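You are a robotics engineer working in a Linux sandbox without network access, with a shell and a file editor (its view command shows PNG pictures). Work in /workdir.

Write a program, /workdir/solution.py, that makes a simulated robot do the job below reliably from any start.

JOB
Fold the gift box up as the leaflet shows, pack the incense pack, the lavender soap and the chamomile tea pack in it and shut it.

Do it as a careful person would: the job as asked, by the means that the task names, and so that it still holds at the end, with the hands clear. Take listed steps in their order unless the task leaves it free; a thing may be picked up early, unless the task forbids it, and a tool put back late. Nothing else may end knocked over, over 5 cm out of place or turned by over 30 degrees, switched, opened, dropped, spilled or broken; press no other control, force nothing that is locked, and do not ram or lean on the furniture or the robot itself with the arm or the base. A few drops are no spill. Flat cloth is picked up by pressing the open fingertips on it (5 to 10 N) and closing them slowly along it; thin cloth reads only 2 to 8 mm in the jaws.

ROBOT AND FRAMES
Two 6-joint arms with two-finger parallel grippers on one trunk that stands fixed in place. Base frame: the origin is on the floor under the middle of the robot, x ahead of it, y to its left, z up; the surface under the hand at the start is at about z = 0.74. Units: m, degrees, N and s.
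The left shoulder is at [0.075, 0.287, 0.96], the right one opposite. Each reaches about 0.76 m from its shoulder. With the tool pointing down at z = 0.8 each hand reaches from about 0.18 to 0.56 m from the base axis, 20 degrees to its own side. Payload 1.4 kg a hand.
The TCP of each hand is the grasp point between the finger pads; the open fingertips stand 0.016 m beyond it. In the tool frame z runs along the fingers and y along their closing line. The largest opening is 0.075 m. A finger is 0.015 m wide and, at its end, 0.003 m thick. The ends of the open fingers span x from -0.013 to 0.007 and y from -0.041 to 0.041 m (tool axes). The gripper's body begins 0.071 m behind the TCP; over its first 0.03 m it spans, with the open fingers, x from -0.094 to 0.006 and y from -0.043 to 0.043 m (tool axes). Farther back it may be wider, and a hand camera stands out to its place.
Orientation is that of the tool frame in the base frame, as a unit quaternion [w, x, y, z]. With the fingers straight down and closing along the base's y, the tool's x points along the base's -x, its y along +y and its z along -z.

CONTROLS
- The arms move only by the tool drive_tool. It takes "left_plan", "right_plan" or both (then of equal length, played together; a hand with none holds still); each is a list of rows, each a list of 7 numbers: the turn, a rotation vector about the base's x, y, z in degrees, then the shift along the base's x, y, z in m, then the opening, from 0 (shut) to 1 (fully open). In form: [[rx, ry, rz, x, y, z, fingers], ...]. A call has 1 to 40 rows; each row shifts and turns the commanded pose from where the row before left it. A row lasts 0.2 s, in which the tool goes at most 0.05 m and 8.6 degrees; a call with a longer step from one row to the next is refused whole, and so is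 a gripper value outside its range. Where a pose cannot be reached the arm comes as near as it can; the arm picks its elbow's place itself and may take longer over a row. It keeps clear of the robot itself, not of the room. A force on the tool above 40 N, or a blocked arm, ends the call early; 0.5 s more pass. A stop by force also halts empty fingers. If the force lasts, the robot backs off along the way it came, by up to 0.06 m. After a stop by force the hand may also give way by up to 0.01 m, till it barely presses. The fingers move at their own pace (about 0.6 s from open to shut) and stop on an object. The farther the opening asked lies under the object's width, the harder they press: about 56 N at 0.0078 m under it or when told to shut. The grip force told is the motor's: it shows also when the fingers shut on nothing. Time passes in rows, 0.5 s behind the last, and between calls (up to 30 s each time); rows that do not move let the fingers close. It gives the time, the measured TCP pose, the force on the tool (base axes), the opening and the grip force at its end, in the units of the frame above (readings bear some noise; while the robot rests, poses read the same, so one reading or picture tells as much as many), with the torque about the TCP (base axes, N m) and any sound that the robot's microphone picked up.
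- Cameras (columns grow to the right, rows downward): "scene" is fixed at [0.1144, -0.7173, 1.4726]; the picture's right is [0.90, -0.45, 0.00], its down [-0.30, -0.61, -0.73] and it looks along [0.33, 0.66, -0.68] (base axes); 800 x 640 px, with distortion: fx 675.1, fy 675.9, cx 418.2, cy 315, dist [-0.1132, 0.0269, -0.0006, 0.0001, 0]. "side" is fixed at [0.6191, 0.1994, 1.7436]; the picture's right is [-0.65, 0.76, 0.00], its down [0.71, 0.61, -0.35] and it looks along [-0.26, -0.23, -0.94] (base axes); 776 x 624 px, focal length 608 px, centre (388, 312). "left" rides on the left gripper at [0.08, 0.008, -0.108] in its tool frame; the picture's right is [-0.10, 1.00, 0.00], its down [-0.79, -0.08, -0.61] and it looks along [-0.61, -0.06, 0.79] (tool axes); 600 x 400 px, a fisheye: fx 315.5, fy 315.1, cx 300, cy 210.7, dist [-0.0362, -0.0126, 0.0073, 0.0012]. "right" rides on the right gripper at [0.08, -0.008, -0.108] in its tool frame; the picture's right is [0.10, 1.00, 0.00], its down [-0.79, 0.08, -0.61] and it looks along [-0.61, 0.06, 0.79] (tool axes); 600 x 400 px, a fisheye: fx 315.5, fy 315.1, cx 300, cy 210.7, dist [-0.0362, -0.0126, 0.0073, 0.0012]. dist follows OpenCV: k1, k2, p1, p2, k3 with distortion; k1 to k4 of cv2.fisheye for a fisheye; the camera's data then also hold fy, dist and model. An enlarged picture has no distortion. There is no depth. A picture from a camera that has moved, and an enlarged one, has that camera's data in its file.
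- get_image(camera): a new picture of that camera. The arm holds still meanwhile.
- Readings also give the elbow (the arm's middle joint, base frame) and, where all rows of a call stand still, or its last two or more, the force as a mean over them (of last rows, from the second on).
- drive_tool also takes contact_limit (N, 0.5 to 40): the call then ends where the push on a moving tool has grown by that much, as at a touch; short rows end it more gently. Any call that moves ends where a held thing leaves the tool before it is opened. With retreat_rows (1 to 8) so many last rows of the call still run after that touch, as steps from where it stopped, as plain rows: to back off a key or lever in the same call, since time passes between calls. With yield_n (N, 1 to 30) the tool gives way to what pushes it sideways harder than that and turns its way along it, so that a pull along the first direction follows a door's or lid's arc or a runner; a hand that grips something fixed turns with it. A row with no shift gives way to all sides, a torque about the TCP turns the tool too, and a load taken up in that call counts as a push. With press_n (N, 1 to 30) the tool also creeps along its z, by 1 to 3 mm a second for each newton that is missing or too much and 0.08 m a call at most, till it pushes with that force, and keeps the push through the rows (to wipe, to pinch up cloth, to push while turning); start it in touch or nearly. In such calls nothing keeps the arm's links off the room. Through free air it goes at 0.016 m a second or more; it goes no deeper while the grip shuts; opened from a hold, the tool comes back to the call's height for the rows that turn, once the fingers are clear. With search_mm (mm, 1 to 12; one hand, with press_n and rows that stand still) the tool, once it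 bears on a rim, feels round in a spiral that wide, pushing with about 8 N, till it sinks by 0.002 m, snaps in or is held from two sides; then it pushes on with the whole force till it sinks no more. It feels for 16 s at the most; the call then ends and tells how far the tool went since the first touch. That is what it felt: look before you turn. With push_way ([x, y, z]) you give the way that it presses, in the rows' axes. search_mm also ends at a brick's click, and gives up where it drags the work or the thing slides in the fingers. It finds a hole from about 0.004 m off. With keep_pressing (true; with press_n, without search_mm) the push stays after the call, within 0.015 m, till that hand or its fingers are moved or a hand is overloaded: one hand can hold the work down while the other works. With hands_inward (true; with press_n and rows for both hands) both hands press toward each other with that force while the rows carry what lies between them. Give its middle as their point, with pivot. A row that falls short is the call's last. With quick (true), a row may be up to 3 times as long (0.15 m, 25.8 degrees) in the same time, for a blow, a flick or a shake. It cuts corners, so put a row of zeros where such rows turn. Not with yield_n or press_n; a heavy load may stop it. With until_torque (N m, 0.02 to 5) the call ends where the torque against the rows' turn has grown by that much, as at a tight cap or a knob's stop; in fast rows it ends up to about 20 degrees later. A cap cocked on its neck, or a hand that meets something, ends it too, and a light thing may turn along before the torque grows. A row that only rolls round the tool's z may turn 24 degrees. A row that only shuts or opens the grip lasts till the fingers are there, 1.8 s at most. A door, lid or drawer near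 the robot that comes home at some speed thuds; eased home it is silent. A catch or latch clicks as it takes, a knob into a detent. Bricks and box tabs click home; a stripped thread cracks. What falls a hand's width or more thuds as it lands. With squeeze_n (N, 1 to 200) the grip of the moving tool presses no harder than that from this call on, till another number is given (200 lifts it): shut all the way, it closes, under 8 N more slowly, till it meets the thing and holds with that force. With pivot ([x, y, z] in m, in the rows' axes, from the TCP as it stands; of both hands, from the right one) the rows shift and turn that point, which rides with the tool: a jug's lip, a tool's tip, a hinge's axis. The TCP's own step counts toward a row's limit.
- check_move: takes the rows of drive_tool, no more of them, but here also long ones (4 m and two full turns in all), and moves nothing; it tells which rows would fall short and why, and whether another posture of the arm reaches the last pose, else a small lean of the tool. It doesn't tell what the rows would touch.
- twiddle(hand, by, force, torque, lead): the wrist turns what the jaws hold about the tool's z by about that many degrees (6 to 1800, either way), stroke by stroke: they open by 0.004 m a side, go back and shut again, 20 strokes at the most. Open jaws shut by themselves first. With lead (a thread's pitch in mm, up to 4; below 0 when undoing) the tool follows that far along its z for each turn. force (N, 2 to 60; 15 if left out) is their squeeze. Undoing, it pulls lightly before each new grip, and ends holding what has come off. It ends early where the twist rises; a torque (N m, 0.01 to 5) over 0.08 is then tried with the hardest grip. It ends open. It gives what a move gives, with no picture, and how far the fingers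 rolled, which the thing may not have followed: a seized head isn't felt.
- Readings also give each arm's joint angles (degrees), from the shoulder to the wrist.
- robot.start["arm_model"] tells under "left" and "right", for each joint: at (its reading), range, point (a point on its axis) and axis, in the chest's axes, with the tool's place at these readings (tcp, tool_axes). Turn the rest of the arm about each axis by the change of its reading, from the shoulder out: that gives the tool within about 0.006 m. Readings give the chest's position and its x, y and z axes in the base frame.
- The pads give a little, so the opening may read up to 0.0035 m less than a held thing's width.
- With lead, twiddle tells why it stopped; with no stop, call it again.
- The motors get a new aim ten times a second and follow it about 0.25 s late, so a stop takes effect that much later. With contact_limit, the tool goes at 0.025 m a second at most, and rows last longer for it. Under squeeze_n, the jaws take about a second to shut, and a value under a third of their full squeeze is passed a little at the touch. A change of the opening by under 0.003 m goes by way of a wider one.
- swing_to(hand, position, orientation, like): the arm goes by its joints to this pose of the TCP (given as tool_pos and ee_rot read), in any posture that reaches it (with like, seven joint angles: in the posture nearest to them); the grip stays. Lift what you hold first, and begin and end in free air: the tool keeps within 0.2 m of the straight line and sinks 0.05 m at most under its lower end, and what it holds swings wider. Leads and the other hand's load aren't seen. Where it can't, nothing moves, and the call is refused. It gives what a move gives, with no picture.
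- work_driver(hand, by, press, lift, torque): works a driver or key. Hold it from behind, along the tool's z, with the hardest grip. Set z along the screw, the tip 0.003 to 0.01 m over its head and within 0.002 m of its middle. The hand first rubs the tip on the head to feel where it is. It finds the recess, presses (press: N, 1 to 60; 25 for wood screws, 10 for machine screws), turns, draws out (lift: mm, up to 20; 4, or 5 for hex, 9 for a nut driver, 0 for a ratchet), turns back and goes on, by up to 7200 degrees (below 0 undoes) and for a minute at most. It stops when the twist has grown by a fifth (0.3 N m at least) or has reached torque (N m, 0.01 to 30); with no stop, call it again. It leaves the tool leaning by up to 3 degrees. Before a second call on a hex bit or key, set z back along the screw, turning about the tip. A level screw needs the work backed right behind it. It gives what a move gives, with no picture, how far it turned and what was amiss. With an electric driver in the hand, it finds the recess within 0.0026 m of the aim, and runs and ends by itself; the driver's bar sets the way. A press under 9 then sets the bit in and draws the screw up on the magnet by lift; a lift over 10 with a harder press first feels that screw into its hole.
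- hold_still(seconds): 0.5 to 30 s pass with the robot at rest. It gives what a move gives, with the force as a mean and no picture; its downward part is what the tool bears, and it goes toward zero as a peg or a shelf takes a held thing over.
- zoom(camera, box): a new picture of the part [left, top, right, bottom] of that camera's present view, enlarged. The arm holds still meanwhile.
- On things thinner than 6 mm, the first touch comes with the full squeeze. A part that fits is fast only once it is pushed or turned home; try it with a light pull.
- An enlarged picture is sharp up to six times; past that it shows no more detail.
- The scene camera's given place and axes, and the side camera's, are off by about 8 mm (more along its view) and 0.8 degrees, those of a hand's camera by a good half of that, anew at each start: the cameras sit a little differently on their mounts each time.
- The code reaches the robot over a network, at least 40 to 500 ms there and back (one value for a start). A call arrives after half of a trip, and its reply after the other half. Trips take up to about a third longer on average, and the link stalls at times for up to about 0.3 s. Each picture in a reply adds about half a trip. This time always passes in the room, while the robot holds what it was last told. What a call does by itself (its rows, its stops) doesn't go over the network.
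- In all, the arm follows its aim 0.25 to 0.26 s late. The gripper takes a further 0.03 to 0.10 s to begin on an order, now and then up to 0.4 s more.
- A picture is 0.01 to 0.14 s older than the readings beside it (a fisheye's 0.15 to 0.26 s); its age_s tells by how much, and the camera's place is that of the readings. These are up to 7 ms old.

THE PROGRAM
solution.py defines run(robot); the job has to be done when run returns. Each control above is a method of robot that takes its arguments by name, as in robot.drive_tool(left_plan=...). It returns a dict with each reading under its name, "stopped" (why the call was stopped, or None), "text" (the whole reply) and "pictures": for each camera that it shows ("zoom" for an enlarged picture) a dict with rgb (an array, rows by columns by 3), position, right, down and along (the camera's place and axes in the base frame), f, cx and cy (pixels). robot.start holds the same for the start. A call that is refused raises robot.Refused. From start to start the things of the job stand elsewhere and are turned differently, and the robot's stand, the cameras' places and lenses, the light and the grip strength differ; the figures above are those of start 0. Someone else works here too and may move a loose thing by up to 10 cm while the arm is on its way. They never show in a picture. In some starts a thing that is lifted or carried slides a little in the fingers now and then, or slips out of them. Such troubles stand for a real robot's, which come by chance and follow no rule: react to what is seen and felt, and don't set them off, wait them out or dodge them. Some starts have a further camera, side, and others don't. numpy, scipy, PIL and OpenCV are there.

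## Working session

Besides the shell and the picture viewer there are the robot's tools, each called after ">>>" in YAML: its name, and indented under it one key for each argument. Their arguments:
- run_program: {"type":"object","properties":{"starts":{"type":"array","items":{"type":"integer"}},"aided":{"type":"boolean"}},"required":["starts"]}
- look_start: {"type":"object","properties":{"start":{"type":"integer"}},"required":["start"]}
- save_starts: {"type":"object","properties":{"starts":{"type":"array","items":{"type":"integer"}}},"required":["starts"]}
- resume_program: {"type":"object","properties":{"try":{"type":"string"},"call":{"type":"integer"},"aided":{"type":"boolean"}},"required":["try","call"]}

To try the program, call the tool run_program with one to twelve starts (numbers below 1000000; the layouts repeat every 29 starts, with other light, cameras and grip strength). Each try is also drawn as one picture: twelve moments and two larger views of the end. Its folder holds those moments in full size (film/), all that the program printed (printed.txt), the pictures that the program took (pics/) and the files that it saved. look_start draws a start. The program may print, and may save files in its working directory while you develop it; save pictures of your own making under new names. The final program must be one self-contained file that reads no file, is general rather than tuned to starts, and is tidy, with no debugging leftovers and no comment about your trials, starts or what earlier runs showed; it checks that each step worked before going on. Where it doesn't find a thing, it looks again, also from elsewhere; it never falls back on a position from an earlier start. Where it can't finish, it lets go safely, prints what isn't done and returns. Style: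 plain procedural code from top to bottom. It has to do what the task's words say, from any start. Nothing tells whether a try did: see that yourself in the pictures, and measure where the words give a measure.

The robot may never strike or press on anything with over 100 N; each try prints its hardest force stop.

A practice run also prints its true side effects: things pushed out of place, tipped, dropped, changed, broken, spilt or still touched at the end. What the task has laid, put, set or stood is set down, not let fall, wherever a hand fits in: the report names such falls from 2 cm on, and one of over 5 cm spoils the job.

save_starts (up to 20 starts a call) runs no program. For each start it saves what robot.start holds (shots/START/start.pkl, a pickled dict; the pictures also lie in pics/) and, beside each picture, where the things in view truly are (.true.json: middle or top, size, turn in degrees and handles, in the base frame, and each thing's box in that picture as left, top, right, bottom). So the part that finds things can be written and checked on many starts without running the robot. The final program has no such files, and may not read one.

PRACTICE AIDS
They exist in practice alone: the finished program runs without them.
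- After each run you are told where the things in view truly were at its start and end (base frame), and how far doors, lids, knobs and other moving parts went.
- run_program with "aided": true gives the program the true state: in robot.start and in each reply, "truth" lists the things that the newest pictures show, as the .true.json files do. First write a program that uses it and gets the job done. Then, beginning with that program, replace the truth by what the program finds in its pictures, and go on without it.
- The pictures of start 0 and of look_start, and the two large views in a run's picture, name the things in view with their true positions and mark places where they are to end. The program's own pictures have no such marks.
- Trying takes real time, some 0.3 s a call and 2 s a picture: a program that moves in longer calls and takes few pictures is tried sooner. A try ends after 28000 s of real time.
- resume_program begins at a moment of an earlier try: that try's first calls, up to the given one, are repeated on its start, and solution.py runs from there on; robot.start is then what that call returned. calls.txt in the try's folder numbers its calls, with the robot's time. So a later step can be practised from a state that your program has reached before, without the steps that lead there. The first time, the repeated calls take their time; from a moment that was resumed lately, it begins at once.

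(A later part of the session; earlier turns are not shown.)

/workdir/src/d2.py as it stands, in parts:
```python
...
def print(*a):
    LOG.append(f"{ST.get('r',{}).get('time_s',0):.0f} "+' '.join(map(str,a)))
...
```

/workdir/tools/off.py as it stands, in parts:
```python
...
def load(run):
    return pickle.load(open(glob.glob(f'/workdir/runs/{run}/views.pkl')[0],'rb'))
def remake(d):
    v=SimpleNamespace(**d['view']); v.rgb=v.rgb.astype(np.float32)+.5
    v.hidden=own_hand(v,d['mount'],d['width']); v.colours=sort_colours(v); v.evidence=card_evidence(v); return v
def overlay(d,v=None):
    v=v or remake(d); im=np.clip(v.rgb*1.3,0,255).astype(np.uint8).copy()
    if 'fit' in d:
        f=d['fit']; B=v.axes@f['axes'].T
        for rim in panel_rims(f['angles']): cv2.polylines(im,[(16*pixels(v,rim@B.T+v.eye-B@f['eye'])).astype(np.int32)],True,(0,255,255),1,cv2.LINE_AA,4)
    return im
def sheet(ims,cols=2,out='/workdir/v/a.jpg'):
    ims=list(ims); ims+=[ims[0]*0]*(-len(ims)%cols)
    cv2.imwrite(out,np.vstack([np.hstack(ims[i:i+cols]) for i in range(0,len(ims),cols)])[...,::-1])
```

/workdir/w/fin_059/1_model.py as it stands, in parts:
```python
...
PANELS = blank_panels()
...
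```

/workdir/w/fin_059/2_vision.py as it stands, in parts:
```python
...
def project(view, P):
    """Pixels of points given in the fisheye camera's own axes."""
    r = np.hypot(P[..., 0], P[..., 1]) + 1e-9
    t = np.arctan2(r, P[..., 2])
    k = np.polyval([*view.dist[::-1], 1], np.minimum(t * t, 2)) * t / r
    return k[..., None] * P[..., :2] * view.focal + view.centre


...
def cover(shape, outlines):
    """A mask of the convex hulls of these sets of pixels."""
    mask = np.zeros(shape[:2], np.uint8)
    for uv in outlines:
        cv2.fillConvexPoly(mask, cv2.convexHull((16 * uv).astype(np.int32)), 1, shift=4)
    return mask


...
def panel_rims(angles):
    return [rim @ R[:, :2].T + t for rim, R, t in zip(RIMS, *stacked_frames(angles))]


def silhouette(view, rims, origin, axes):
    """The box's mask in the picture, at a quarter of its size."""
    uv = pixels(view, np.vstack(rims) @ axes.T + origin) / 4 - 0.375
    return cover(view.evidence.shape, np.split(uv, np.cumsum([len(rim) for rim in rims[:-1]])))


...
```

```bash
cd /workdir; sed -n 331,640p fin/4_box.py
```

```text
    """One finger pushes the wall up and its inner half over the ears. Then both fingers press the halves together."""
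    def pose(front, top, inner, radius, slope, grip, gap, lead=0):
        R, t = panel_frames({'front': front, 'top': top, 'inner': inner})['inner']
        return tip_at(R @ [0, -136.5 - radius, -CARD / 2 - gap] + t + lead * Y, aim(180, -10, 90 - slope), grip, 1)
    go('left', tip_at([0, 60, 120], holder_axes('left')))
    hold_down('left', 0, 25, 9)
    look('right', slack=(4, 2))
    start = min(box.angles['front'], 35)
    go('right', tip_at([0, -225, 70], aim(180, -10, 35)), shifted(pose(start, 0, 0, 28, 55, 0, 18), -35 * Y),
       pose(start, 0, 0, 28, 55, 0, 14), speed=20)
    for stage in ((40, 5, 5, 26, 55, 0, 2, 3), (60, 12, 8, 26, 58, 10, 2, 6), (78, 15, 10, 28, 62, 35, 2, 9),
                  (90, 30, 12, 30, 65, 50, 2, 12), (90, 50, 25, 32, 65, 54, 0, 10), (90, 65, 45, 35, 68, 54, -2, 6),
                  (90, 75, 62, 38, 72, 48, -4, 2)):
        go('right', pose(*stage), speed=10)
    go('right', on_wall(4, 34, 10, 4), on_wall(-6, 30, 3, 2), speed=5, spin=4)
    dev_state('low', 'right')  #D
    lift_off('left')
    go('left', tip_at([0, 200, 150], holder_axes('left')))
    go('right', on_wall(2, 30), on_wall(3, 14), speed=6, spin=4, linger=0)
    check(7 < jaws('right', 0) < 12, 'the inner wall did not come down')
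    box.angles.update(ROLLED)
    jaws('right', 13)
    stroke_inner_wall()


def stroke_inner_wall():
    """Presses the wall's halves together, and lets the pads slide down them, which takes the tabs into their slots."""
    if link.clicks < 2:
        go('right', on_wall(15, 13), speed=8)
        jaws('right', 0)
        jaws('right', 0, 9)
        nudge('right', -(8 + sink('right', -78 * Y, 17)) * Z, speed=4, linger=2)
        dev_state('stroke', 'right')  #D
        jaws('right', 0, 4)
        jaws('right', 13)
    go('right', on_wall(12, 24), on_wall(72, 24), speed=15)


def seat_tabs():
    """Presses on the wall's top until both tabs have clicked home."""
    for x, force in ((0, 10), (0, 18)):
        if link.clicks < 2:
            go('right', tip_at([x, -76, 75], aim(90), 30), spin=8)
            look('right', slack=(8, 3), moved=True)
            settle('right', tip_at([x, -76, 62], aim(90)), 1.5, rounds=2)
            above = commanded('right')
            nudge('right', -(10 + sink('right', -76 * Y, force)) * Z, speed=6, linger=2)
            dev_state('seat', 'right')  #D
            go('right', shifted(above, 15 * Z))


def fold_front_wall():
    if box.angles.get('front', 0) < 80:
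        drag_box(*EAR_PLACE, near=25)
    look_at_front()
    if box.angles['front'] < 15:
        start_front_crease()
        look_at_front()
        check(box.angles['front'] > 15, 'the front wall did not rise')
    if box.angles['front'] < 80:
        link.clicks = 0
        roll_front_wall()
    elif link.clicks < 2:
        go('right', on_wall(75, 30), on_wall(15, 30), speed=15)
        stroke_inner_wall()
    seat_tabs()
    check(link.clicks >= 2 or link.attempt > 2, 'the tabs did not click home')
    go('left', rest_pose('left'))


# ---------------------------------------------------------------- leaflet, steps 6 and 7: back wall, wings and flap

def wall_grip(tilt=0):
    return shifted(swung(tip_at([0, -78.3, 18], aim(180, -25)), 81.5 * Y, -tilt * X), -2 * Z)


def look_over_wall():
    travel('right', tip_at([-50, -80, 130], aim(180, -15), 40))
    look('right', slack=ANYWHERE, moved=True)


def holds_wall():
    return arms['right'].command.grip == 0 and 7 < arms['right'].read.grip < 12


def grip_wall(grip):
    go('right', shifted(grip, 55 * Z, 30))
    go('right', shifted(grip, 0, 30), speed=15)
    jaws('right', 0, 28)
    check(holds_wall(), 'the fingers missed the front wall')


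def slide_box(x, y, yaw):
    held = commanded('right')
    place_box(x, y, yaw)
    go('right', shifted(held, Z), held, speed=10, spin=3)


def carry_box(x, y, yaw):
    """The right hand slides the box to this place by its front wall, and keeps hold of it. Close to the robot's
    stand only an upright hand fits in."""
    if not holds_wall():
        look_over_wall()
        if not at_ease('right', to_base(wall_grip())):
            grip_wall(tip_at([50, -78.3, 18], aim(180, 4)))
            slide_box(x, y, yaw)
            release_wall()
            look_over_wall()
        grip_wall(wall_grip())
    slide_box(x, y, yaw)


def release_wall():
    jaws('right', 14)
    jaws('right', 30)
    nudge('right', 60 * Z)


def behind_lid(back, lid, y, gap=3):
    """The shut left hand on the outside of the lid, at the blank's Y."""
    R, t = panel_frames({'back': back, 'lid': lid})['lid']
    return tip_at(R @ [0, y, -CARD / 2 - gap] + t, aim(180, -10, -35))


def lid_guesses(steps):
    return [{'back': box.angles.get('back', 0) + step} for step in steps]


def look_at_lid(steps=(-12, 12)):
    travel('left', tip_at([-60, 230, 220], aim(180, -25, -20), 60))
    look('left', {'back': 5, 'lid': 3}, (12, 4), guesses=lid_guesses(steps))


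def get_behind_lid(y):
    back, lid = box.angles['back'], box.angles['lid']
    ready = behind_lid(back, lid, y, 25)
    go('left', Pose(np.r_[0, ready.p[1] + 55, 230], ready.R, 0), shifted(ready, 55 * Y), behind_lid(back, lid, y, 20))


def raise_back_wall():
    """Tips the box backward, so that the table starts the crease, and then pushes the lid up and over."""
    carry_box(388, -118, 7)
    if link.attempt:
        look_at_lid((-20, 20, 40))
    if box.angles.get('back', 0) < 12:
        go('left', rest_pose('left'))
        go('right', *(wall_grip(tilt) for tilt in np.linspace(0, 50, 5)), spin=4)
        box.angles['back'] = 17
        wait(6)
        go('right', *(wall_grip(tilt) for tilt in np.linspace(50, 0, 5)), spin=4)
        check(holds_wall(), 'the front wall slid out of the fingers')
        look_at_lid((-10, 8))
        check(box.angles['back'] > 10, 'the back wall did not rise')
    get_behind_lid(300)
    stages = [stage for stage in ((35, 3), (55, 6), (75, 12), (88, 22), (90, 38)) if stage[0] > box.angles['back']]
    go('left', *(behind_lid(*stage, 300) for stage in stages), speed=15)
    box.angles.update(back=44, lid=16)
    wait(9)
    go('left', behind_lid(75, 25, 300), behind_lid(55, 15, 300), shifted(behind_lid(55, 15, 300), [0, 60, 15]), speed=20)


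def astride_panel(name, point, direction, up, angles, grip=0):
    """A hand that grips a panel at this point of the blank, its fingers along `direction` in the panel's plane."""
    z, y = turn(direction * Z)[:, 0], up * Z
    R, t = panel_frames({**box.angles, **angles})[name]
    return tip_at(R @ [*point, 0] + t, R @ np.array([np.cross(y, z), y, z]).T, grip)


def lid_still_up():
    if box.angles['back'] < 25:
        box.angles['lid'] = min(box.angles['lid'], 20)
        raise_back_wall()


def fold_wing(s):
    name = named('wing', s)

    def pose(angle, grip=0):
        return astride_panel(name, (118 * s, 244), -98 if s > 0 else -86, -s, {name: angle}, grip)
    carry_box(*((385, -120, 15) if s > 0 else (400, -125, 15)))
    if link.attempt:
        look_at_lid()
        lid_still_up()
        travel('left', backed(pose(0, 58), 75))
    go('left', backed(pose(0, 58), 62), backed(pose(0, 58), 45), spin=8)
    look('left', {'back': 4, 'lid': 2, name: 8 if link.attempt else 0.5}, (10, 3),
         guesses=lid_guesses((-8, 8)) + other_angles(name, (0, 30, 60)))
    start = box.angles[name]
    go('left', backed(pose(start, 58), 40), pose(start, 58), speed=15)
    pinch_card('left', name)
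    go('left', *(pose(angle) for angle in np.linspace(start, 157, 9)), linger=2)
    dwell('left', name, 9)
    go('left', *(pose(angle) for angle in (134, 111, 88)), linger=0)
    jaws('left', 24)
    go('left', backed(pose(88, 24), 60))
    box.angles.update({name: 90, 'back': box.angles['back'] - 3, 'lid': box.angles['lid'] - 1})


def fold_flap():
    """The flap is creased less than the wings, so that it will press on the front wall and keep the lid shut."""
    def pose(back, lid, flap, grip=0):
        return astride_panel('flap', (0, 302), -50, -1, {'back': back, 'lid': lid, 'flap': flap}, grip)
    carry_box(372, -115, 0)
    if link.attempt:
        look_at_lid()
        lid_still_up()
    ready = backed(pose(box.angles['back'], box.angles['lid'], 0, 70), 55)
    lookout = shifted(ready, -45 * ready.R[:, 1])
    if link.attempt:
        travel('left', lookout)
    go('left', lookout, spin=8)
    look('left', {'back': 4, 'lid': 2, 'flap': 8 if link.attempt else 2}, (10, 3),
         guesses=lid_guesses((-8, 8)) + other_angles('flap', (0, 30, 60)))
    start = np.array([box.angles[name] for name in ('back', 'lid', 'flap')])
    go('left', backed(pose(*start, 70), 45), pose(*start, 70), speed=15)
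    pinch_card('left', 'flap')
    goal = np.array([19, 6, 128])
    go('left', *(pose(*(start + (goal - start) * [lower, lower, fold]))
                 for lower, fold in ((0.25, 0.15), (0.5, 0.3), (0.75, 0.45), (1, 0.6), (1, 0.8), (1, 1))), speed=15, spin=5, linger=2)
    dwell('left', 'flap', 9)
    go('left', pose(19, 6, 109), pose(23, 8, 90), pose(29, 11, 77), speed=15, spin=5, linger=0)
    jaws('left', 24)
    go('left', backed(pose(29, 11, 77, 24), 50), speed=15)
    box.angles.update(back=23, lid=16, flap=73)
    travel('left', rest_pose('left'))


PACKING_PLACE = (372, -30)


def at_packing_place(near):
    return max(norm(box.origin[:2] - PACKING_PLACE), 3 * abs(heading(box.axes[:, 0]))) < near


def set_box_down():
    carry_box(*PACKING_PLACE, 0)
    release_wall()
    look_over_wall()
    look('right', {'back': 5}, guesses=lid_guesses((-10, 10)))
    travel('right', rest_pose('right'))


# ---------------------------------------------------------------- leaflet, step 8: shutting the lid

SHUT = {'back': 89, 'lid': 92, 'flap': 87}
SPRUNG = {'back': 51, 'lid': 46, 'flap': 80}
LID_STATES = (SHUT, SPRUNG, {'back': 85, 'lid': 75}, {'back': 48, 'lid': 24}, {'back': 25, 'lid': 16})


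def shoehorn(lean, grip, depth=11):
    """The right hand astride the front wall, leaning out, so that its inner finger guides the flap in."""
    R = aim(180, -10, lean)
    return tip_at(np.array([0, -73, 53.5]) + depth * R[:, 2], R, grip, 1)


def lid_is_shut():
    travel('left', tip_at([-70, 130, 220], aim(180, -5, -20), 60))
    look('left', {'back': 4, 'lid': 4}, (15, 5), moved=True, guesses=LID_STATES)
    travel('left', rest_pose('left'))
    return box.angles['back'] + box.angles['lid'] > 173


def shut_lid():
    if link.attempt and lid_is_shut():
        return
    look_over_wall()
    if not at_packing_place(25):
        set_box_down()
        look_over_wall()
    look_at_lid()
    go('right', on_wall(75, 26), on_wall(36, 26))
    jaws('right', 0, 20)
    check(holds_wall(), 'the fingers missed the front wall')
    get_behind_lid(258)
    stages = [stage for stage in ((50, 14), (65, 16)) if sum(stage) > box.angles['back'] + box.angles['lid']]
    lid = max(22, box.angles['lid'])
    go('left', *(behind_lid(*stage, 258) for stage in stages), behind_lid(85, lid, 258), speed=15)
    go('right', shoehorn(0, 22), shoehorn(20, 22), shoehorn(40, 22), speed=10, spin=6)
    box.angles.update(SPRUNG)
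    go('left', *(behind_lid(90, angle, 252 - angle / 5) for angle in (36, 44, 52, 60) if angle > lid), speed=8)
    dev_state('60', 'left')  #D
    check(tip_of(measured('left'))[2] < 126, 'a wing has caught on a side')
    for angle, lean, grip in ((65, 28, 18), (70, 18, 14), (75, 12, 12), (82, 10, 12), (87, 10, 12)):
        move(left=[behind_lid(90, angle, 240, 0)], right=[shoehorn(lean, grip)], speed=4, spin=3, linger=2)
        dev_state(str(angle), 'left')  #D
    move(left=[behind_lid(90, 90, 240, -4)], right=[shoehorn(14, 14, 0), shoehorn(20, 16, -15)], speed=3, spin=3)
    dev_state('out', 'left')  #D
    go('right', shoehorn(30, 16, -90), speed=12)
    if tip_of(measured('left'))[2] < 68:
        go('left', behind_lid(90, 90, 245, -14), speed=5)
        wait(12)
    dev_state('press', 'left')  #D
    go('left', behind_lid(90, 90, 245, 15), speed=3)
    go('left', behind_lid(90, 90, 245, 70), shifted(behind_lid(90, 90, 245, 70), [0, 120, 80]))
    travel('right', rest_pose('right'))
    wait(5)
    box.angles.update(SHUT)
    check(lid_is_shut(), 'the lid sprang open')
```

```bash
cd /workdir; cat fin/2_vision.py; cat tools/dry2.py; cat tools/ed.py tools/ofs.sh w/x_short.py
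```

```text
# ---------------------------------------------------------------- reading pictures

# log(red / green) and log(blue / green)
COLOURS = {'grey': (0.08, -0.06), 'cloth': (-0.12, -0.23), 'card': (0.32, -0.45), 'shade': (0.6, -0.85), 'dark wood': (0.6, -0.05),
           'incense pack': (0.95, -0.5), 'lavender soap': (0.18, 0.2), 'chamomile tea pack': (0.25, -1.2)}


def project(view, P):
    """Pixels of points given in the fisheye camera's own axes."""
    r = np.hypot(P[..., 0], P[..., 1]) + 1e-9
    t = np.arctan2(r, P[..., 2])
    k = np.polyval([*view.dist[::-1], 1], np.minimum(t * t, 2)) * t / r
    return k[..., None] * P[..., :2] * view.focal + view.centre


def pixels(view, P):
    """Pixels of points in the base frame."""
    return project(view, (P - view.eye) @ view.axes)


def sample(image, uv):
    uv = uv.astype(np.float32)
    return cv2.remap(image, uv[..., 0], uv[..., 1], cv2.INTER_LINEAR, borderMode=cv2.BORDER_REPLICATE)


def cover(shape, outlines):
    """A mask of the convex hulls of these sets of pixels."""
    mask = np.zeros(shape[:2], np.uint8)
    for uv in outlines:
        cv2.fillConvexPoly(mask, cv2.convexHull((16 * uv).astype(np.int32)), 1, shift=4)
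    return mask


def own_hand(view, mount, width):
    """The pixels that the camera's own hand hides."""
    finger = ([(6.5, 0, 16), (-5.5, 0, 16), (6.5, 3, 16), (6.5, 7, -11), (-34, 0, -11), (-34, 7, -11)],
              [(6.5, 0, -11), (6.5, 7, -11), (-34, 0, -11), (-58, 0, -33), (6.5, 16, -33), (6.5, 0, -33)],
              [(6.5, 0, -33), (6.5, 16, -33), (-58, 0, -33), (-98, 0, -45), (6.5, 26, -58), (-98, 26, -58), (6.5, 0, -76)])
    parts = [np.array(part) * [1, s, 1] + s * width / 2 * Y for part in finger for s in (1, -1)]
    parts.append(np.array([(x, y, z) for x in (6, -94) for y in (-62, -30, 0, 30, 62) for z in (-60, -90)]))
    mask = cover(view.rgb.shape, [project(view, (part - mount[0]) @ mount[1]) for part in parts])
    mask[[0, -1]] = mask[:, [0, -1]] = 1
    return cv2.dilate(mask, np.ones((9, 9), np.uint8))


def chroma(rgb):
    return np.log((rgb[..., ::2] + 4) / (rgb[..., 1:2] + 4))


def colour_cast(rgb):
    """How far the cloth in this picture lies off its usual colour, as far as a cast can explain it."""
    cloth = chroma(rgb)[(norm(chroma(rgb) - COLOURS['cloth']) < 0.17) & (rgb[..., 1] > 40)]
    return np.clip(np.median(cloth, 0) - COLOURS['cloth'], -0.1, 0.1) if len(cloth) > 10000 else np.zeros(2)


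def sort_colours(view):
    """For each colour a mask of the pixels that are nearest to it. The soap's white label counts as soap."""
    rgb = cv2.GaussianBlur(view.rgb, (0, 0), 0.7)
    nearest = norm(chroma(rgb)[..., None, :] - np.array(list(COLOURS.values()))).argmin(-1).astype(np.uint8)
    nearest[rgb.max(2) < 22] = 0
    kinds = list(COLOURS)
    soap = kinds.index('lavender soap')
    nearest[(nearest == soap) & (rgb[..., 2] < 55)] = 0
    nearest[(nearest == kinds.index('shade')) & (rgb[..., 0] < 130)] = kinds.index('card')
    nearest[view.hidden > 0] = 0
    rims = cv2.morphologyEx(np.uint8(nearest == soap), cv2.MORPH_CLOSE, np.ones((3, 3), np.uint8))
    for rim in cv2.findContours(rims, cv2.RETR_EXTERNAL, cv2.CHAIN_APPROX_SIMPLE)[0]:
        cv2.fillConvexPoly(nearest, cv2.convexHull(rim), soap)
    return {name: np.float32((nearest == k) & (view.hidden == 0)) for k, name in enumerate(kinds)}


def climb(score, start, steps):
    """The local maximum of the score, and its place."""
    simplex = np.vstack([np.zeros(len(steps)), np.eye(len(steps))])
    result = minimize(lambda x: -score(start + x * steps), simplex[0], method='Nelder-Mead',
                      options=dict(initial_simplex=simplex, xatol=0.04, fatol=np.inf))
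    return -result.fun, start + result.x * steps


def calibrate_mount(view, mount, width):
    """The camera's true place and axes on the tool, from where the open fingertips show against card."""
    corners = np.array([(-20, 0, 2.6), (-5.5, 0, 16), (6.5, 0, 16), (6.5, 2.3, 16), (6.5, 6.0, -5)])
    rim = np.vstack([np.linspace(a, b, n, endpoint=False) for a, b, n in zip(corners, corners[1:], (14, 12, 4, 24))])
    place, axes = mount
    tint = view.rgb[..., 0] - view.rgb[..., 2]
    steps = np.arange(-20, 20.1, 0.25)
    shifts = np.stack(np.meshgrid(steps, steps), -1).reshape(-1, 1, 2)
    tips, seen = [], []
    for s in (1, -1):
        P = rim * [1, s, 1] + s * (width / 2 + 0.7) * Y
        uv = project(view, (P - place) @ axes)
        out = unit(np.gradient(uv, axis=0))[:, ::-1] * [s, -s]
        contrast = (sample(tint, uv + shifts + out) - sample(tint, uv + shifts - out)).mean(1)
        link.note('contrast', contrast.max().round(1), shifts[contrast.argmax(), 0])  #D
        check(contrast.max() > 10, 'a fingertip does not show against the card')
        tips.append(P[22:34].mean(0))
        seen.append(project(view, (tips[-1] - place) @ axes) + shifts[contrast.argmax(), 0])

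    def misfit(x):
        return np.r_[(project(view, (tips - place - x[:3]) @ turn(x[3:]) @ axes) - seen).ravel() / 0.3, x[:3] / 4, x[3:] / 0.3]
    x = least_squares(misfit, np.zeros(6)).x
    return place + x[:3], turn(-x[3:]) @ axes


# ---------------------------------------------------------------- the box in a picture: roughly, by its silhouette

RIMS = [points_round(outline, 50) for _, _, _, outline in PANELS.values()]


def panel_rims(angles):
    return [rim @ R[:, :2].T + t for rim, R, t in zip(RIMS, *stacked_frames(angles))]


def silhouette(view, rims, origin, axes):
    """The box's mask in the picture, at a quarter of its size."""
    uv = pixels(view, np.vstack(rims) @ axes.T + origin) / 4 - 0.375
    return cover(view.evidence.shape, np.split(uv, np.cumsum([len(rim) for rim in rims[:-1]])))


def card_evidence(view):
    masks = view.colours
    evidence = masks['card'] - masks['cloth'] - 0.3 * (masks['grey'] + masks['incense pack'])
    return cv2.resize(evidence, None, fx=0.25, fy=0.25, interpolation=cv2.INTER_AREA)


def overlap(views, rims, origin, axes):
    return sum((view.evidence * silhouette(view, rims, origin, axes)).sum() for view in views)


def likely_places(views, angles, origin, axes, xs, ys, twists):
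    """The two places at which the box covers most card, out of these shifts and twists from the given place."""
    rims = panel_rims(angles)
    places = [(origin + [x, y, 0], axes @ turn(twist * Z)) for x, y, twist in product(xs, ys, twists)]
    return sorted(places, key=lambda place: -overlap(views, rims, *place))[:2]


def fit_silhouette(views, origin, axes, angles, free, slack):
    """Moves the box, and the creases in `free` (name: expected error), till it covers most card and least cloth.
    slack: the expected error of its place and of its turn. Gives the score and the new origin, axes and angles."""
    sigma = np.array([slack[0], slack[0], slack[1], *free.values()], float)

    def state(x):
        return (origin + [x[0], x[1], 0], axes @ turn(x[2] * Z),
                {**angles, **{name: angles.get(name, 0) + change for name, change in zip(free, x[3:])}})

    def score(x):
        o, B, a = state(x)
        return overlap(views, panel_rims(a), o, B) - 6 * (x / sigma) @ (x / sigma)
    best, x = climb(score, np.zeros(len(sigma)), sigma)
    return (best, *state(x))


# ---------------------------------------------------------------- the box in a picture: finely, by its edges

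def panel_edges():
    """Points along the panels' edges: their panel, whether they lie on a crease, their place, direction and outward normal."""
    outlines = [np.float32(panel[3]) for panel in PANELS.values()]
    rows = []
    for k, outline in enumerate(outlines):
        for a, b in zip(outline, np.roll(outline, -1, 0)):
            along = unit(b - a)
            out = along[::-1] * [1, -1]
            count = max(1, int(norm(b - a) / 6))
            for point in a + (np.arange(count)[:, None] + 0.5) / count * (b - a):
                crease = any(cv2.pointPolygonTest(other, tuple(point + 0.5 * out), False) > 0 for other in outlines)
                rows.append([k, crease, *point, 0, *along, 0, *out, 0])
    rows = np.array(rows)
    return rows[:, 0].astype(int), rows[:, 1] > 0, rows[:, 2:5], rows[:, 5:8], rows[:, 8:11]


EDGE_PANEL, EDGE_CREASE, EDGE_POINT, EDGE_ALONG, EDGE_OUT = panel_edges()


def carried(R, P):
    return np.einsum('nij,nj->ni', R, P)


def panels_on_rays(Rs, ts, eye, P):
    """Whether another panel lies in front of each edge point P, and whether one lies behind it, seen from the eye."""
    before, behind = np.zeros((2, len(P)), bool)
    for k, (R, t, panel) in enumerate(zip(Rs, ts, PANELS.values())):
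        a, b = (eye - t) @ R, (P - t) @ R
        corners = np.array(panel[3])
        sides = np.roll(corners, -1, 0) - corners
        for level in (-CARD / 2, CARD / 2):
            f = (a[2] - level) / (a[2] - b[:, 2] + 1e-9)
            d = (a + f[:, None] * (b - a))[:, None, :2] - corners
            hit = (sides[:, 0] * d[..., 1] - sides[:, 1] * d[..., 0] >= 0).all(1) & (EDGE_PANEL != k) & (f > 0)
            before |= hit & (f < 1)
            behind |= hit & (f >= 1)
    return before, behind


def visible_edges(view, eye, axes, angles):
    """The edge points in view: their panel, place in the flat blank, pixel, outward direction, and if card lies behind.
    A crease counts only where it is part of the box's silhouette."""
    Rs, ts = stacked_frames(angles)
    R, t = Rs[EDGE_PANEL], ts[EDGE_PANEL]
    sight = carried(R.transpose(0, 2, 1), eye - t) - EDGE_POINT
    flat = EDGE_POINT + np.where(EDGE_CREASE, -1, np.sign(sight[:, 2]))[:, None] * Z * CARD / 2
    P = carried(R, flat) + t
    away = unit(np.cross(EDGE_ALONG, sight))
    away = carried(R, away * np.sign((away * EDGE_OUT).sum(1))[:, None])
    uv = project(view, (P - eye) @ axes)
    out = unit(project(view, (P + carried(R, EDGE_ALONG) - eye) @ axes) - uv)[:, ::-1] * [1, -1]
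    out *= np.sign(((project(view, (P + away - eye) @ axes) - uv) * out).sum(1))[:, None]
    hidden = panels_on_rays(Rs, ts, eye, P - 0.7 * away)[0]
    crowded = np.logical_or(*panels_on_rays(Rs, ts, eye, P + 1.2 * away))
    keep = ~np.where(EDGE_CREASE, crowded, hidden) & ((P - eye) @ axes[:, 2] > 20) & (uv > 4).all(1) & (uv < np.array(view.rgb.shape[1::-1]) - 5).all(1)
    return EDGE_PANEL[keep], flat[keep], uv[keep], out[keep], crowded[keep]


def find_edges(view, uv, out, reach):
    """How far along `out` the picture shows card ending, and how plainly."""
    steps = np.arange(-reach - 3, reach + 3.1, 0.5)
    line = uv[:, None] + steps[:, None] * out[:, None]
    red, green, _ = np.moveaxis(sample(view.rgb, line), 2, 0)
    brown = (red - green) / (red + green + 25) / 0.13
    dark = 0.6 - red[:, 9:-3] / (red[:, :-12] + 1)
    plain = np.clip(np.minimum(brown[:, :-12] - 0.2, np.maximum(-brown[:, 12:] - 0.1, dark)) * 4, 0, 1)
    slope = ((red - green)[:, 5:-7] - (red - green)[:, 7:-5]) / (red[:, :-12] + 20)
    score = slope * plain * (sample(view.hidden, line)[:, 6:-6] == 0) * np.exp(-0.5 * (steps[6:-6] / reach) ** 2)
    k = np.clip(score.argmax(1), 1, score.shape[1] - 2)
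    a, b, c = (slope[np.arange(len(k)), k + j] for j in (-1, 0, 1))
    fine = np.clip((a - c) / (2 * (a - 2 * b + c) - 1e-9), -1, 1)
    return steps[6:-6][k] + fine / 2, np.clip(score.max(1) / 0.04, 0, 1)


def fit_edges(view, origin, axes, angles, free, slack, start):
    """Fits the camera's pose in the box frame, and the creases in `free`, to the card's edges in the picture, beginning
    at `start` (origin, axes, angles). Gives the number of edge points that agree, the camera's place and axes, the angles."""
    eye, pivot = axes.T @ (view.eye - origin), axes.T @ (view.tool - origin)
    sigma = np.array([slack[0], slack[0], 3, 2, 2, slack[1], *free.values()], float)
    x = np.r_[start[1].T @ (view.tool - start[0]) - pivot, turn_of(start[1].T @ axes),
              [start[2].get(name, 0) - angles.get(name, 0) for name in free]]

    def state(x):
        R = turn(x[3:6])
        return (R @ (eye - pivot) + pivot + x[:3], R @ axes.T @ view.axes,
                {**angles, **{name: angles.get(name, 0) + change for name, change in zip(free, x[6:])}})

    def misfit(x):
        e, A, a = state(x)
        Rs, ts = stacked_frames(a)
        return (project(view, (carried(Rs[panel], flat) + ts[panel] - e) @ A) * out).sum(1) - goal
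    for reach in (16, 10, 5, 3):
        panel, flat, uv, out, crowded = visible_edges(view, *state(x))
        if len(panel) < 10:
            return (0, *state(x))
        offset, weight = find_edges(view, uv, out, reach)
        weight *= ~crowded | (reach < 6)
        goal = (uv * out).sum(1) + offset
        J = np.array([misfit(x + d) - misfit(x - d) for d in np.eye(len(x)) * 0.05]).T / 0.1
        for scale in np.geomspace(reach, max(reach / 8, 0.5), 6):
            r = misfit(x)
            w = weight / (1 + (r / scale) ** 2) ** 2 / (2 + scale ** 2)
            x = x - np.linalg.solve(J.T @ (J * w[:, None]) + np.diag(sigma ** -2), J.T @ (w * r) + x / sigma ** 2)
    return (int(((weight > 0.5) & (abs(misfit(x)) < 1.2)).sum()), *state(x))


def fit_box(view, places, guesses, free, slack):
    """The best fit from these places and guesses of the angles: the agreeing edge points, the camera's place and axes
    in the box frame, the angles, and the share of the box's silhouette that the picture shows to be cloth."""
    starts = [(places[0], guesses[0], (*places[0], guesses[0]))]
    starts += [(place, guess, fit_silhouette([view], *place, guess, free, slack)[1:]) for place, guess in product(places, guesses)]
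    fits = []
    for place, guess, start in starts:
        count, eye, A, angles = fit_edges(view, *place, guess, free, slack, start)
        B = view.axes @ A.T
        inside = view.evidence[silhouette(view, panel_rims(angles), view.eye - B @ eye, B) > 0]
        bare = (inside < -0.9).sum() / max((abs(inside) > 0.9).sum(), 1)
        fits.append((count + inside.sum() / 15, SimpleNamespace(count=count, eye=eye, axes=A, angles=angles, bare=bare)))
    return max(fits, key=lambda fit: fit[0])[1]


# ---------------------------------------------------------------- the things to pack in a picture

def fit_item(view, name, centre, yaw, give):
    """Fits the thing's silhouette to its colour; its height may change by about `give`."""
    masks, size = view.colours, np.array(ITEMS[name])
    evidence = masks[name] - masks['cloth'] - 0.6 * masks['card']

    def outline(x, size):
        return cover(evidence.shape, [pixels(view, cuboid(size, x[:3], x[3]))])

    def score(x):
        return float(np.vdot(evidence, outline(x, size))) / area - 0.004 * ((x[2] - centre[2]) / give) ** 2
    area = max(outline(np.r_[centre, yaw], size).sum(), 1)
    x = climb(score, np.r_[centre, yaw], np.array([12, 12, give, 25]))[1]
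    inside = outline(x, size) > 0
    ring = (outline(x, size + [40, 40, 10]) > 0) & ~inside
    free = (masks['cloth'] + masks['card'] - 4 * masks[name])[ring].sum() / max(ring.sum(), 1)
    quality = max(evidence[inside].sum(), 0) / max(inside.sum(), 300) * max(free, 0) ** 2
    return SimpleNamespace(centre=x[:3], yaw=x[3], quality=quality)


def spot_item(view, name, give=0.1):
    """The likeliest place of the thing in this picture, or None."""
    blobs = cv2.morphologyEx(view.colours[name].astype(np.uint8), cv2.MORPH_CLOSE, np.ones((7, 7), np.uint8))
    _, _, stats, middles = cv2.connectedComponentsWithStats(blobs)
    grid = np.mgrid[130:800:5, -750:750:5, TABLE + 10:TABLE + 11].reshape(3, -1).T
    uv = pixels(view, grid)
    fits = []
    for k in np.argsort(-stats[1:, 4])[:6] + 1:
        miss = norm(uv - middles[k])
        if stats[k, 4] > 40 and miss.min() < 10:
            fits += [fit_item(view, name, grid[miss.argmin()], yaw, give) for yaw in (0, 60, 120)]
    return max((fit for fit in fits if fit.quality > 0.08), key=lambda fit: fit.quality, default=None)
# dry run of fin/ : python3 tools/dry2.py START [skip]   (skip = leave out the folding steps)
import sys,pickle,json,glob,inspect
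sys.path.insert(0,'/workdir/tools')
import col
from col import np,Rot,aik,placed,dist,PLATE,SG
s=int(sys.argv[1]); d=pickle.load(open(f'/workdir/shots/{s}/start.pkl','rb')); SKIP='skip' in sys.argv; ATT='retry' in sys.argv
T={}
for f in glob.glob(f'/workdir/shots/{s}/pics/*.true.json')+glob.glob(f'/workdir/shots/{s+29}/pics/*.true.json'):
    for t in json.load(open(f))['things']: T.setdefault(t['name'],t)
ns={}; exec(''.join(l for f in sorted(glob.glob('/workdir/fin/[1-6]*.py')) for l in open(f) if not l.rstrip().endswith('#D')),ns)
link,box,arms,items,NS=ns['link'],ns['box'],ns['arms'],ns['items'],ns['SimpleNamespace']
def where(): return '/'.join(f'{f.function}:{f.lineno-OFF.get(f.function,0)}' if i<0 else f.function for i,f in enumerate(inspect.stack()[::-1]) if f.filename=='<string>' and f.function not in('run','carry_out','drive','call','move','go','<module>'))
OFF={}; import os; OFS=eval(os.environ.get('OFS','None')); WORST={}
def stack(): return {f.function:f.frame.f_locals for f in inspect.stack(0)}
TRUE={n:[np.array(T[n]['centre'])*1000,T[n]['yaw']] for n in ns['ITEMS'] if n in T}
import os
for n,v in eval(os.environ.get('MOVE','{}')).items(): TRUE[[k for k in TRUE if k.startswith(n)][0]]=[np.array([*v[:2],750.]),v[2]]
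def boxparts():
    out=[]
    for n,(R,t) in ns['panel_frames'](box.angles).items():
        if n and n!='floor':
            P=np.array([(*p,z) for p in ns['PANELS'][n][3] for z in(-1.4,1.4)])
            out.append((col.Part(((P@R.T+t)@box.axes.T+box.origin)*[1,link.mirror,1]/1000,n),np.zeros(3),np.eye(3)))
    return out
class Fake:
    class Refused(Exception): pass
    start=d; n=0; rows=0
    def __init__(s):
        s.P={h:[np.array(d[h+'_tool_pos']),Rot.from_quat(np.array(d[h+'_ee_rot'])[[1,2,3,0]]).as_matrix(),1.] for h in SG}; s.w={h:75 for h in SG}
    def reply(s):
        r=dict(d); r['text']='time_s'; r['stopped']=None
        for h,(p,R,g) in s.P.items():
            r[h+'_tool_pos']=list(p); r[h+'_ee_rot']=list(Rot.from_matrix(R).as_quat()[[3,0,1,2]]); r[h+'_grip_width']=s.w[h]/1000
        return r
    def drive_tool(s,**kw):
        s.n+=1; n=len(kw.get('left_plan',kw.get('right_plan'))); wa=(1,);wp=(1,);wj=(999,);wt=(1,); wb=(1,); s.rows+=n+3; S=stack()
        for i in range(n):
            A={}
            for h in SG:
                P=s.P[h]
                if h+'_plan' in kw:
                    r=kw[h+'_plan'][i]; assert np.linalg.norm(r[:3])<=8.6 and np.linalg.norm(r[3:6])<=.05 and 0<=r[6]<=1,r
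                    P[0]=P[0]+r[3:6]; P[1]=Rot.from_rotvec(np.radians(r[:3])).as_matrix()@P[1]
                    if r[6]>0: s.w[h]=r[6]*75
                    elif P[2]>0: s.w[h]=0 if 'jaws' not in S else 32 if 'pinch_ear' in S else ns['ITEMS'][S['pick_up']['name']][1] if 'pick_up' in S else 8.7 if S.keys()&{'roll_front_wall','stroke_inner_wall','seat_tabs','grip_wall','shut_lid'} else 2
                    P[2]=r[6]
                p=P[0].copy(); low=min((p+P[1]@[x,y*s.w[h]/75,.016])[2] for x in(.0065,-.0055) for y in(.0375,-.0375)); p[2]+=max(0,.74-low)
                q,m=aik(h,p,P[1]); wj=min(wj,(round(m),h,i,q.round().astype(int).tolist())); A[h]=placed(h,q,s.w[h]/1000,2)
                wp=min(wp,dist(A[h],PLATE)+(h,i))
                wt=min(wt,min(((a.V@R.T+p)[:,2].min()-.74,a.name,h,i) for a,p,R in A[h] if a.name[0]!='f' or a.name[-1] in'23'))
            wa=min(wa,dist(A['left'],A['right'])+(i,))
            if S.keys()&{'pack','travel','let_go','survey'} and hasattr(box,'angles') and len(box.angles)>3:
                if i==0: BP=boxparts()
                for h in SG:
                    if h+'_plan' in kw:
                        L=list(A[h])
                        if 'pack' in S and s.P[h][2]==0 and 'start' in S['pack']:
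                            g=S['pack']['grasp']; it=items[S['pack']['name']]; M=ns['reflection']()
                            Q=(ns['cuboid'](ns['ITEMS'][S['pack']['name']],it.centre,it.yaw)-g.p)@g.R*[1,link.mirror,1]/1000
                            L.append((col.Part(Q,'item'),s.P[h][0],s.P[h][1]))
                        wb=min(wb,dist(L,BP)+(h,i))
        msg=''
        if wj[0]<3: msg+=f' joints {wj}'
        if wa[0]<.015: msg+=f' arms {wa[0]*1000:.0f} {wa[1:]}'
        if wp[0]<.015: msg+=f' plate {wp[0]*1000:.0f} {wp[1:]}'
        if wt[0]<.005: msg+=f' table {wt[0]*1000:.0f} {wt[1:]}'
        if wb[0]<(.004 if 'put_down' in S else .015): msg+=f' box {wb[0]*1000:.0f} {wb[1:]}'
        if OFS:
            k=S['carry_out']['title'] if 'carry_out' in S else ''; w=WORST.setdefault(k,[(999,),(999,),(999,)]); wh=where().replace('/ask','')
            w[:]=min(w[0],(wj[0],wj[1][0],wh[-22:])),min(w[1],(round(wp[0]*1000),wh[-22:])),min(w[2],(round(wa[0]*1000),))
        elif msg: print(' ',s.n,f'/{n}',where(),msg)
        return s.reply()
    def __getattr__(s,k):
        def f(**kw):
            s.n+=1; return s.reply()
        return f
def check(c,msg):
    if not c and (stack().keys()&{'shoving_way','parking_place'} or 'well' in msg or 'reach' in msg or 'slide' in msg): print('  CHECK',where(),msg); raise ns['Mishap'](msg)
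def mir(n):
    c,y=TRUE[n]; return NS(centre=c*[1,link.mirror,1],yaw=y*link.mirror,quality=1)
def find_box(views,yaws,*a):
    if 'find_blank' in stack():
        b=T['gift box']; ns['place_box'](b['centre'][0]*1000,b['centre'][1]*1000*link.mirror,b['yaw'] if link.mirror>0 else 180-b['yaw'])
def look(hand,free=None,*a,**k):
    S=stack()
    for n in free or {}: box.angles.setdefault(n,0)
    if 'look_at_front' in S: box.angles.setdefault('front',0)
_pd=ns['put_down']
def put_down(hand,name,pose):
    _pd(hand,name,pose); p=ns['to_base'](pose); c=ns['tip_of'](p); c[2]=750
    TRUE[name]=[c*[1,link.mirror,1],ns['heading'](np.cross(p.R[:,1],[0,0,-1]))*link.mirror]; OFS or print('  put',name[:7],hand,c.round(),round(TRUE[name][1]))
_sh=ns['shove']
def shove(name):
    _sh(name); h=min(SG,key=lambda h:np.linalg.norm(items[name].centre-ns['shoulder'](h))); a,b=ns['shoving_way'](name,h); w=ns['unit'](b.p-a.p)*60; print('  shove',name[:7],a.p.round(),a.R[:,2].round(2),w.round()); TRUE[name][0]=TRUE[name][0]+w*[1,link.mirror,1]; items[name]=mir(name)
ns['shove']=shove
ns.update(check=check,find_box=find_box,look=look,picture=lambda h:NS(colours={k:np.ones((2,2),np.float32) for k in ns['COLOURS']},hidden=np.zeros((2,2))),pixels=lambda v,P:np.zeros((len(P),2)),
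  spot_item=lambda v,n,give=0:mir(n),calibrate_mount=lambda v,m,w:m,put_down=put_down)
_co=ns['carry_out']
def carry_out(title,step,*a):
    if SKIP and step.__name__ not in('find_blank','park','pack','fold_side','set_box_down') or SKIP and a==(-1,): return True
    if SKIP and step.__name__=='fold_side': ns['drag_box'](341,-91,15,0,'left'); ns['let_go'](); box.angles={**{k+s:88 for k in('side','ear','rear','wing') for s in'+-'},**ns['ROLLED'],'back':23,'lid':16,'flap':73}; ns['place_box'](372,-30,0); return True
    if SKIP and step.__name__=='set_box_down': return True
    link.attempt=0
    if os.environ.get('UNTIL','#') in title: sys.exit()
    try:
        if ATT and step.__name__!='find_blank': link.attempt=1; ns['start_afresh'](step)
        step(*a)
    except ns['Mishap'] as e: print('  FAILED',title,e)
    return True
ns['carry_out']=carry_out
if OFS:
    _pb=ns['place_box']; ns['place_box']=lambda x,y,yaw:_pb(x+OFS[0],y+OFS[1],yaw+OFS[2]); ns['drag_box']=lambda x,y,yaw,near,judge=0:ns['place_box'](x,y,yaw)
    ns['park']=lambda n:0; ns['at_packing_place']=lambda n:True
    import atexit; atexit.register(lambda:[print(f'{k[:22]:23}',*v) for k,v in WORST.items() if k[:4]!='find' and (v[0][0]<6 or v[1][0]<18 or v[2][0]<15 or os.environ.get('ONLY','#') in k) and os.environ.get('ONLY','') in k])
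f=Fake(); print('start',s); ns['run'](f); print('  calls',f.n,'rows',f.rows)
def sub(f,*pairs):
    p='/workdir/fin/'+f; s=open(p).read()
    for a,b in zip(pairs[::2],pairs[1::2]):
        if '…' in a:
            x,y=a.split('…'); assert s.count(x)==1,(s.count(x),x); i=s.index(x); j=s.index(y,i+len(x))+len(y); s=s[:i]+b+s[j:]
        else:
            assert s.count(a)==1,(s.count(a),a); s=s.replace(a,b)
    open(p,'w').write(s)
#!/bin/bash
# tools/ofs.sh ONLY UNTIL offsets...
cd /workdir; export ONLY="$1" UNTIL="$2"; shift 2
for o in "$@"; do echo "($o)"; done | xargs -P2 -I{} sh -c 'echo "{}" $(OFS="{}" python3 tools/dry2.py 0 2>&1 | grep -v "^start\|calls\|The gift" | cut -c24-)'

UNTIL='ears'; SKIP=()
FAIL={}
_check=check
def check(c,msg):
    if FAIL.get(msg,0)>0 and c: FAIL[msg]-=1; raise Mishap('FORCED '+msg)
    _check(c,msg)
_co=carry_out
def carry_out(title,step,*a):
    if UNTIL in title: return False
    if any(k in title for k in SKIP): return True
    if 'near side' in title: FAIL['the side did not rise']=1
    return _co(title,step,*a)
```

```bash
cd /workdir; cat tools/V; cat w/t22.py; ls runs | tail -30; grep -n "look#85" -B6 -A6 runs/063_start9/log.txt | cut -c1-220
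```

```text
#!/usr/bin/env python3
# tools/V RUN idx... : overlay sheet of logged views -> v/a.jpg
exec(open('/workdir/tools/off.py').read())
ims=[]
for a in sys.argv[1:]:
    if '_' in a: L=load(a)
    else: ims.append(overlay(L[int(a)]))
sheet(ims,2 if len(ims)<5 else 3)
exec(open('/workdir/tools/off.py').read())
import os
for f in sorted(glob.glob('/workdir/runs/063_start*/log.txt'))+sorted(glob.glob('/workdir/runs/059_start*/log.txt')):
    for l in open(f):
        m=re.search(r'look#(\d+) (\w) n(\d+) b(\S+)',l)
        if m and (float(m[4])>0.08 or int(m[3])<45): print(f[14:26],l[:100].rstrip())
L=load('063_start9'); d=L[85]; v=remake(d)
pal=[(128,128,128),(0,160,0),(200,140,60),(120,60,0),(90,0,90),(255,0,0),(180,130,255),(255,255,0)]
im=sum(v.colours[k][...,None]*np.array(c) for k,c in zip(COLOURS,pal)).astype(np.uint8)
sheet([overlay(d),im]); print(v.rgb[100,320],v.rgb[160,420],v.rgb[60,250],v.rgb[150,60+100])
058_start8
059_start10
059_start13
059_start2
059_start4
059_start6
059_start7
059_start8
060_start10
060_start4
061_start10
061_start13
061_start4
061_start6
062_start19
062_start2
062_start4
062_start6
063_start1
063_start10
063_start12
063_start14
063_start2
063_start3
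063_start6
063_start9
064_start2
065_start2
066_start2
067_start2
186-864 item#81 near chamomi q0.71 at 589,290,748,97 inbox 220,316,8 err -8,11,-2,-2
187-866 item#82 near chamomi q0.77 at 593,283,746,97 inbox 223,309,6 err -4,4,-4,-2
188-868 item#83 near chamomi q0.80 at 593,281,749,98 inbox 224,307,9 err -4,2,-1,-1
189-873 grasp l w74.6 tip 224,307,7 e -2,3,1 F -1,-1,0 | 
190-876 jaws l w49.0 tip 223,307,4 e -2,3,-2 F 3,1,0 | 
191-884 look#84 l n76 b0.06 d -1,-2,1 t -1,-2,0 est 368,-25,0 true 372,-23,0
192:887 look#85 l n77 b0.28 d -4,4,-1 t 0,-1,-1 est 369,-23,-1 true 372,-23,0
193-893 jaws l w58.8 tip -33,-24,9 e 0,-1,2 F 1,1,1 | 
194-896 jaws l w74.6 tip -38,-19,72 e -5,4,-5 F 1,-1,-1 | 
195-896 look#86 l n97 b0.13 d 3,-2,1 t 0,1,1 est 373,-26,0 true 372,-23,0
196-896 item#87 near chamomi q0.31 at 342,-54,752,92 inbox -30,-28,12 err 0,-7,-1,-1
197-903 !! it does not lie well in the box
198-903 == pack the chamomile tea pack 1
```

```bash
cd /workdir; cat tools/off.py; cat > w/t23.py <<'E'
exec(open('/workdir/tools/off.py').read())
L=load('063_start9'); d=L[85]; v=remake(d); f=d['fit']
B=v.axes@f['axes'].T; o=v.eye-B@f['eye']
rims=panel_rims(f['angles'])
m=silhouette(v,rims,o,B)
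m2=np.zeros_like(m)
for n,r in zip(PANELS,rims):
    P=(r@B.T+o-v.eye)@v.axes
    uv=project(v,P)/4-.375
    print(n,P[:,2].min().round(),P[:,2].max().round(),cover(m.shape,[uv]).sum())
    cv2.fillPoly(m2,[(16*uv).astype(np.int32)],1,shift=4)
for k in (m,m2):
    i=v.evidence[k>0]; print((i<-.9).sum()/(abs(i)>.9).sum())
up=lambda k:cv2.resize(k,(600,400),interpolation=0)
sheet([overlay(d)]+[(np.clip(v.rgb,0,255)*(0.4+0.6*up(k)[...,None])).astype(np.uint8) for k in (m,m2)],3)
E
python3 w/t23.py
```

```text
# offline helpers: load model+vision, make views from saved pictures
import pickle,json,glob,time,sys
exec(open('/workdir/fin/1_model.py').read()); exec(open('/workdir/fin/2_vision.py').read())
link.note=lambda *a:None
np.set_printoptions(precision=1,suppress=True,linewidth=200)
def mkview(cam,p,R,mount,width,cast=None):
    rgb=cv2.GaussianBlur(cam['rgb'].astype(np.float32),(0,0),.7)
    c=colour_cast(rgb) if cast is None else cast
    v=SimpleNamespace(rgb=(rgb*np.exp([-c[0],0,-c[1]])).astype(np.float32),dist=cam['dist'],focal=np.array([cam['f'],cam['fy']]),centre=np.array([cam['cx'],cam['cy']]),eye=p+R@mount[0],axes=R@mount[1],tool=p)
    v.hidden=own_hand(v,mount,width); v.colours=sort_colours(v); v.evidence=card_evidence(v); return v
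def startview(st,h):
    cam=st['pictures'][h]; w,x,y,z=st[h+'_ee_rot']; R=Rotation.from_quat([x,y,z,w]).as_matrix(); p=np.array(st[h+'_tool_pos'])*1000
    A=Rotation.from_matrix(np.array([cam['right'],cam['down'],cam['along']]).T).as_matrix()
    return mkview(cam,p,R,(R.T@(np.array(cam['position'])*1000-p),R.T@A),75)
def load(run):
    return pickle.load(open(glob.glob(f'/workdir/runs/{run}/views.pkl')[0],'rb'))
def remake(d):
    v=SimpleNamespace(**d['view']); v.rgb=v.rgb.astype(np.float32)+.5
    v.hidden=own_hand(v,d['mount'],d['width']); v.colours=sort_colours(v); v.evidence=card_evidence(v); return v
def overlay(d,v=None):
    v=v or remake(d); im=np.clip(v.rgb*1.3,0,255).astype(np.uint8).copy()
    if 'fit' in d:
        f=d['fit']; B=v.axes@f['axes'].T
        for rim in panel_rims(f['angles']): cv2.polylines(im,[(16*pixels(v,rim@B.T+v.eye-B@f['eye'])).astype(np.int32)],True,(0,255,255),1,cv2.LINE_AA,4)
    return im
def sheet(ims,cols=2,out='/workdir/v/a.jpg'):
    ims=list(ims); ims+=[ims[0]*0]*(-len(ims)%cols)
    cv2.imwrite(out,np.vstack([np.hstack(ims[i:i+cols]) for i in range(0,len(ims),cols)])[...,::-1])
floor 70.0 237.0 2862
front 210.0 237.0 975
top 204.0 223.0 88
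inner 204.0 230.0 920
back 21.0 82.0 0
lid -121.0 34.0 0
flap -119.0 -105.0 15000
side+ 58.0 223.0 804
ear+ 208.0 227.0 239
rear+ 59.0 73.0 133
tab+ 220.0 223.0 22
wing+ -114.0 18.0 0
side- 70.0 235.0 734
ear- 219.0 233.0 304
rear- 67.0 84.0 204
tab- 226.0 229.0 24
wing- -103.0 29.0 0
0.2765732416710735
0.2765732416710735
```

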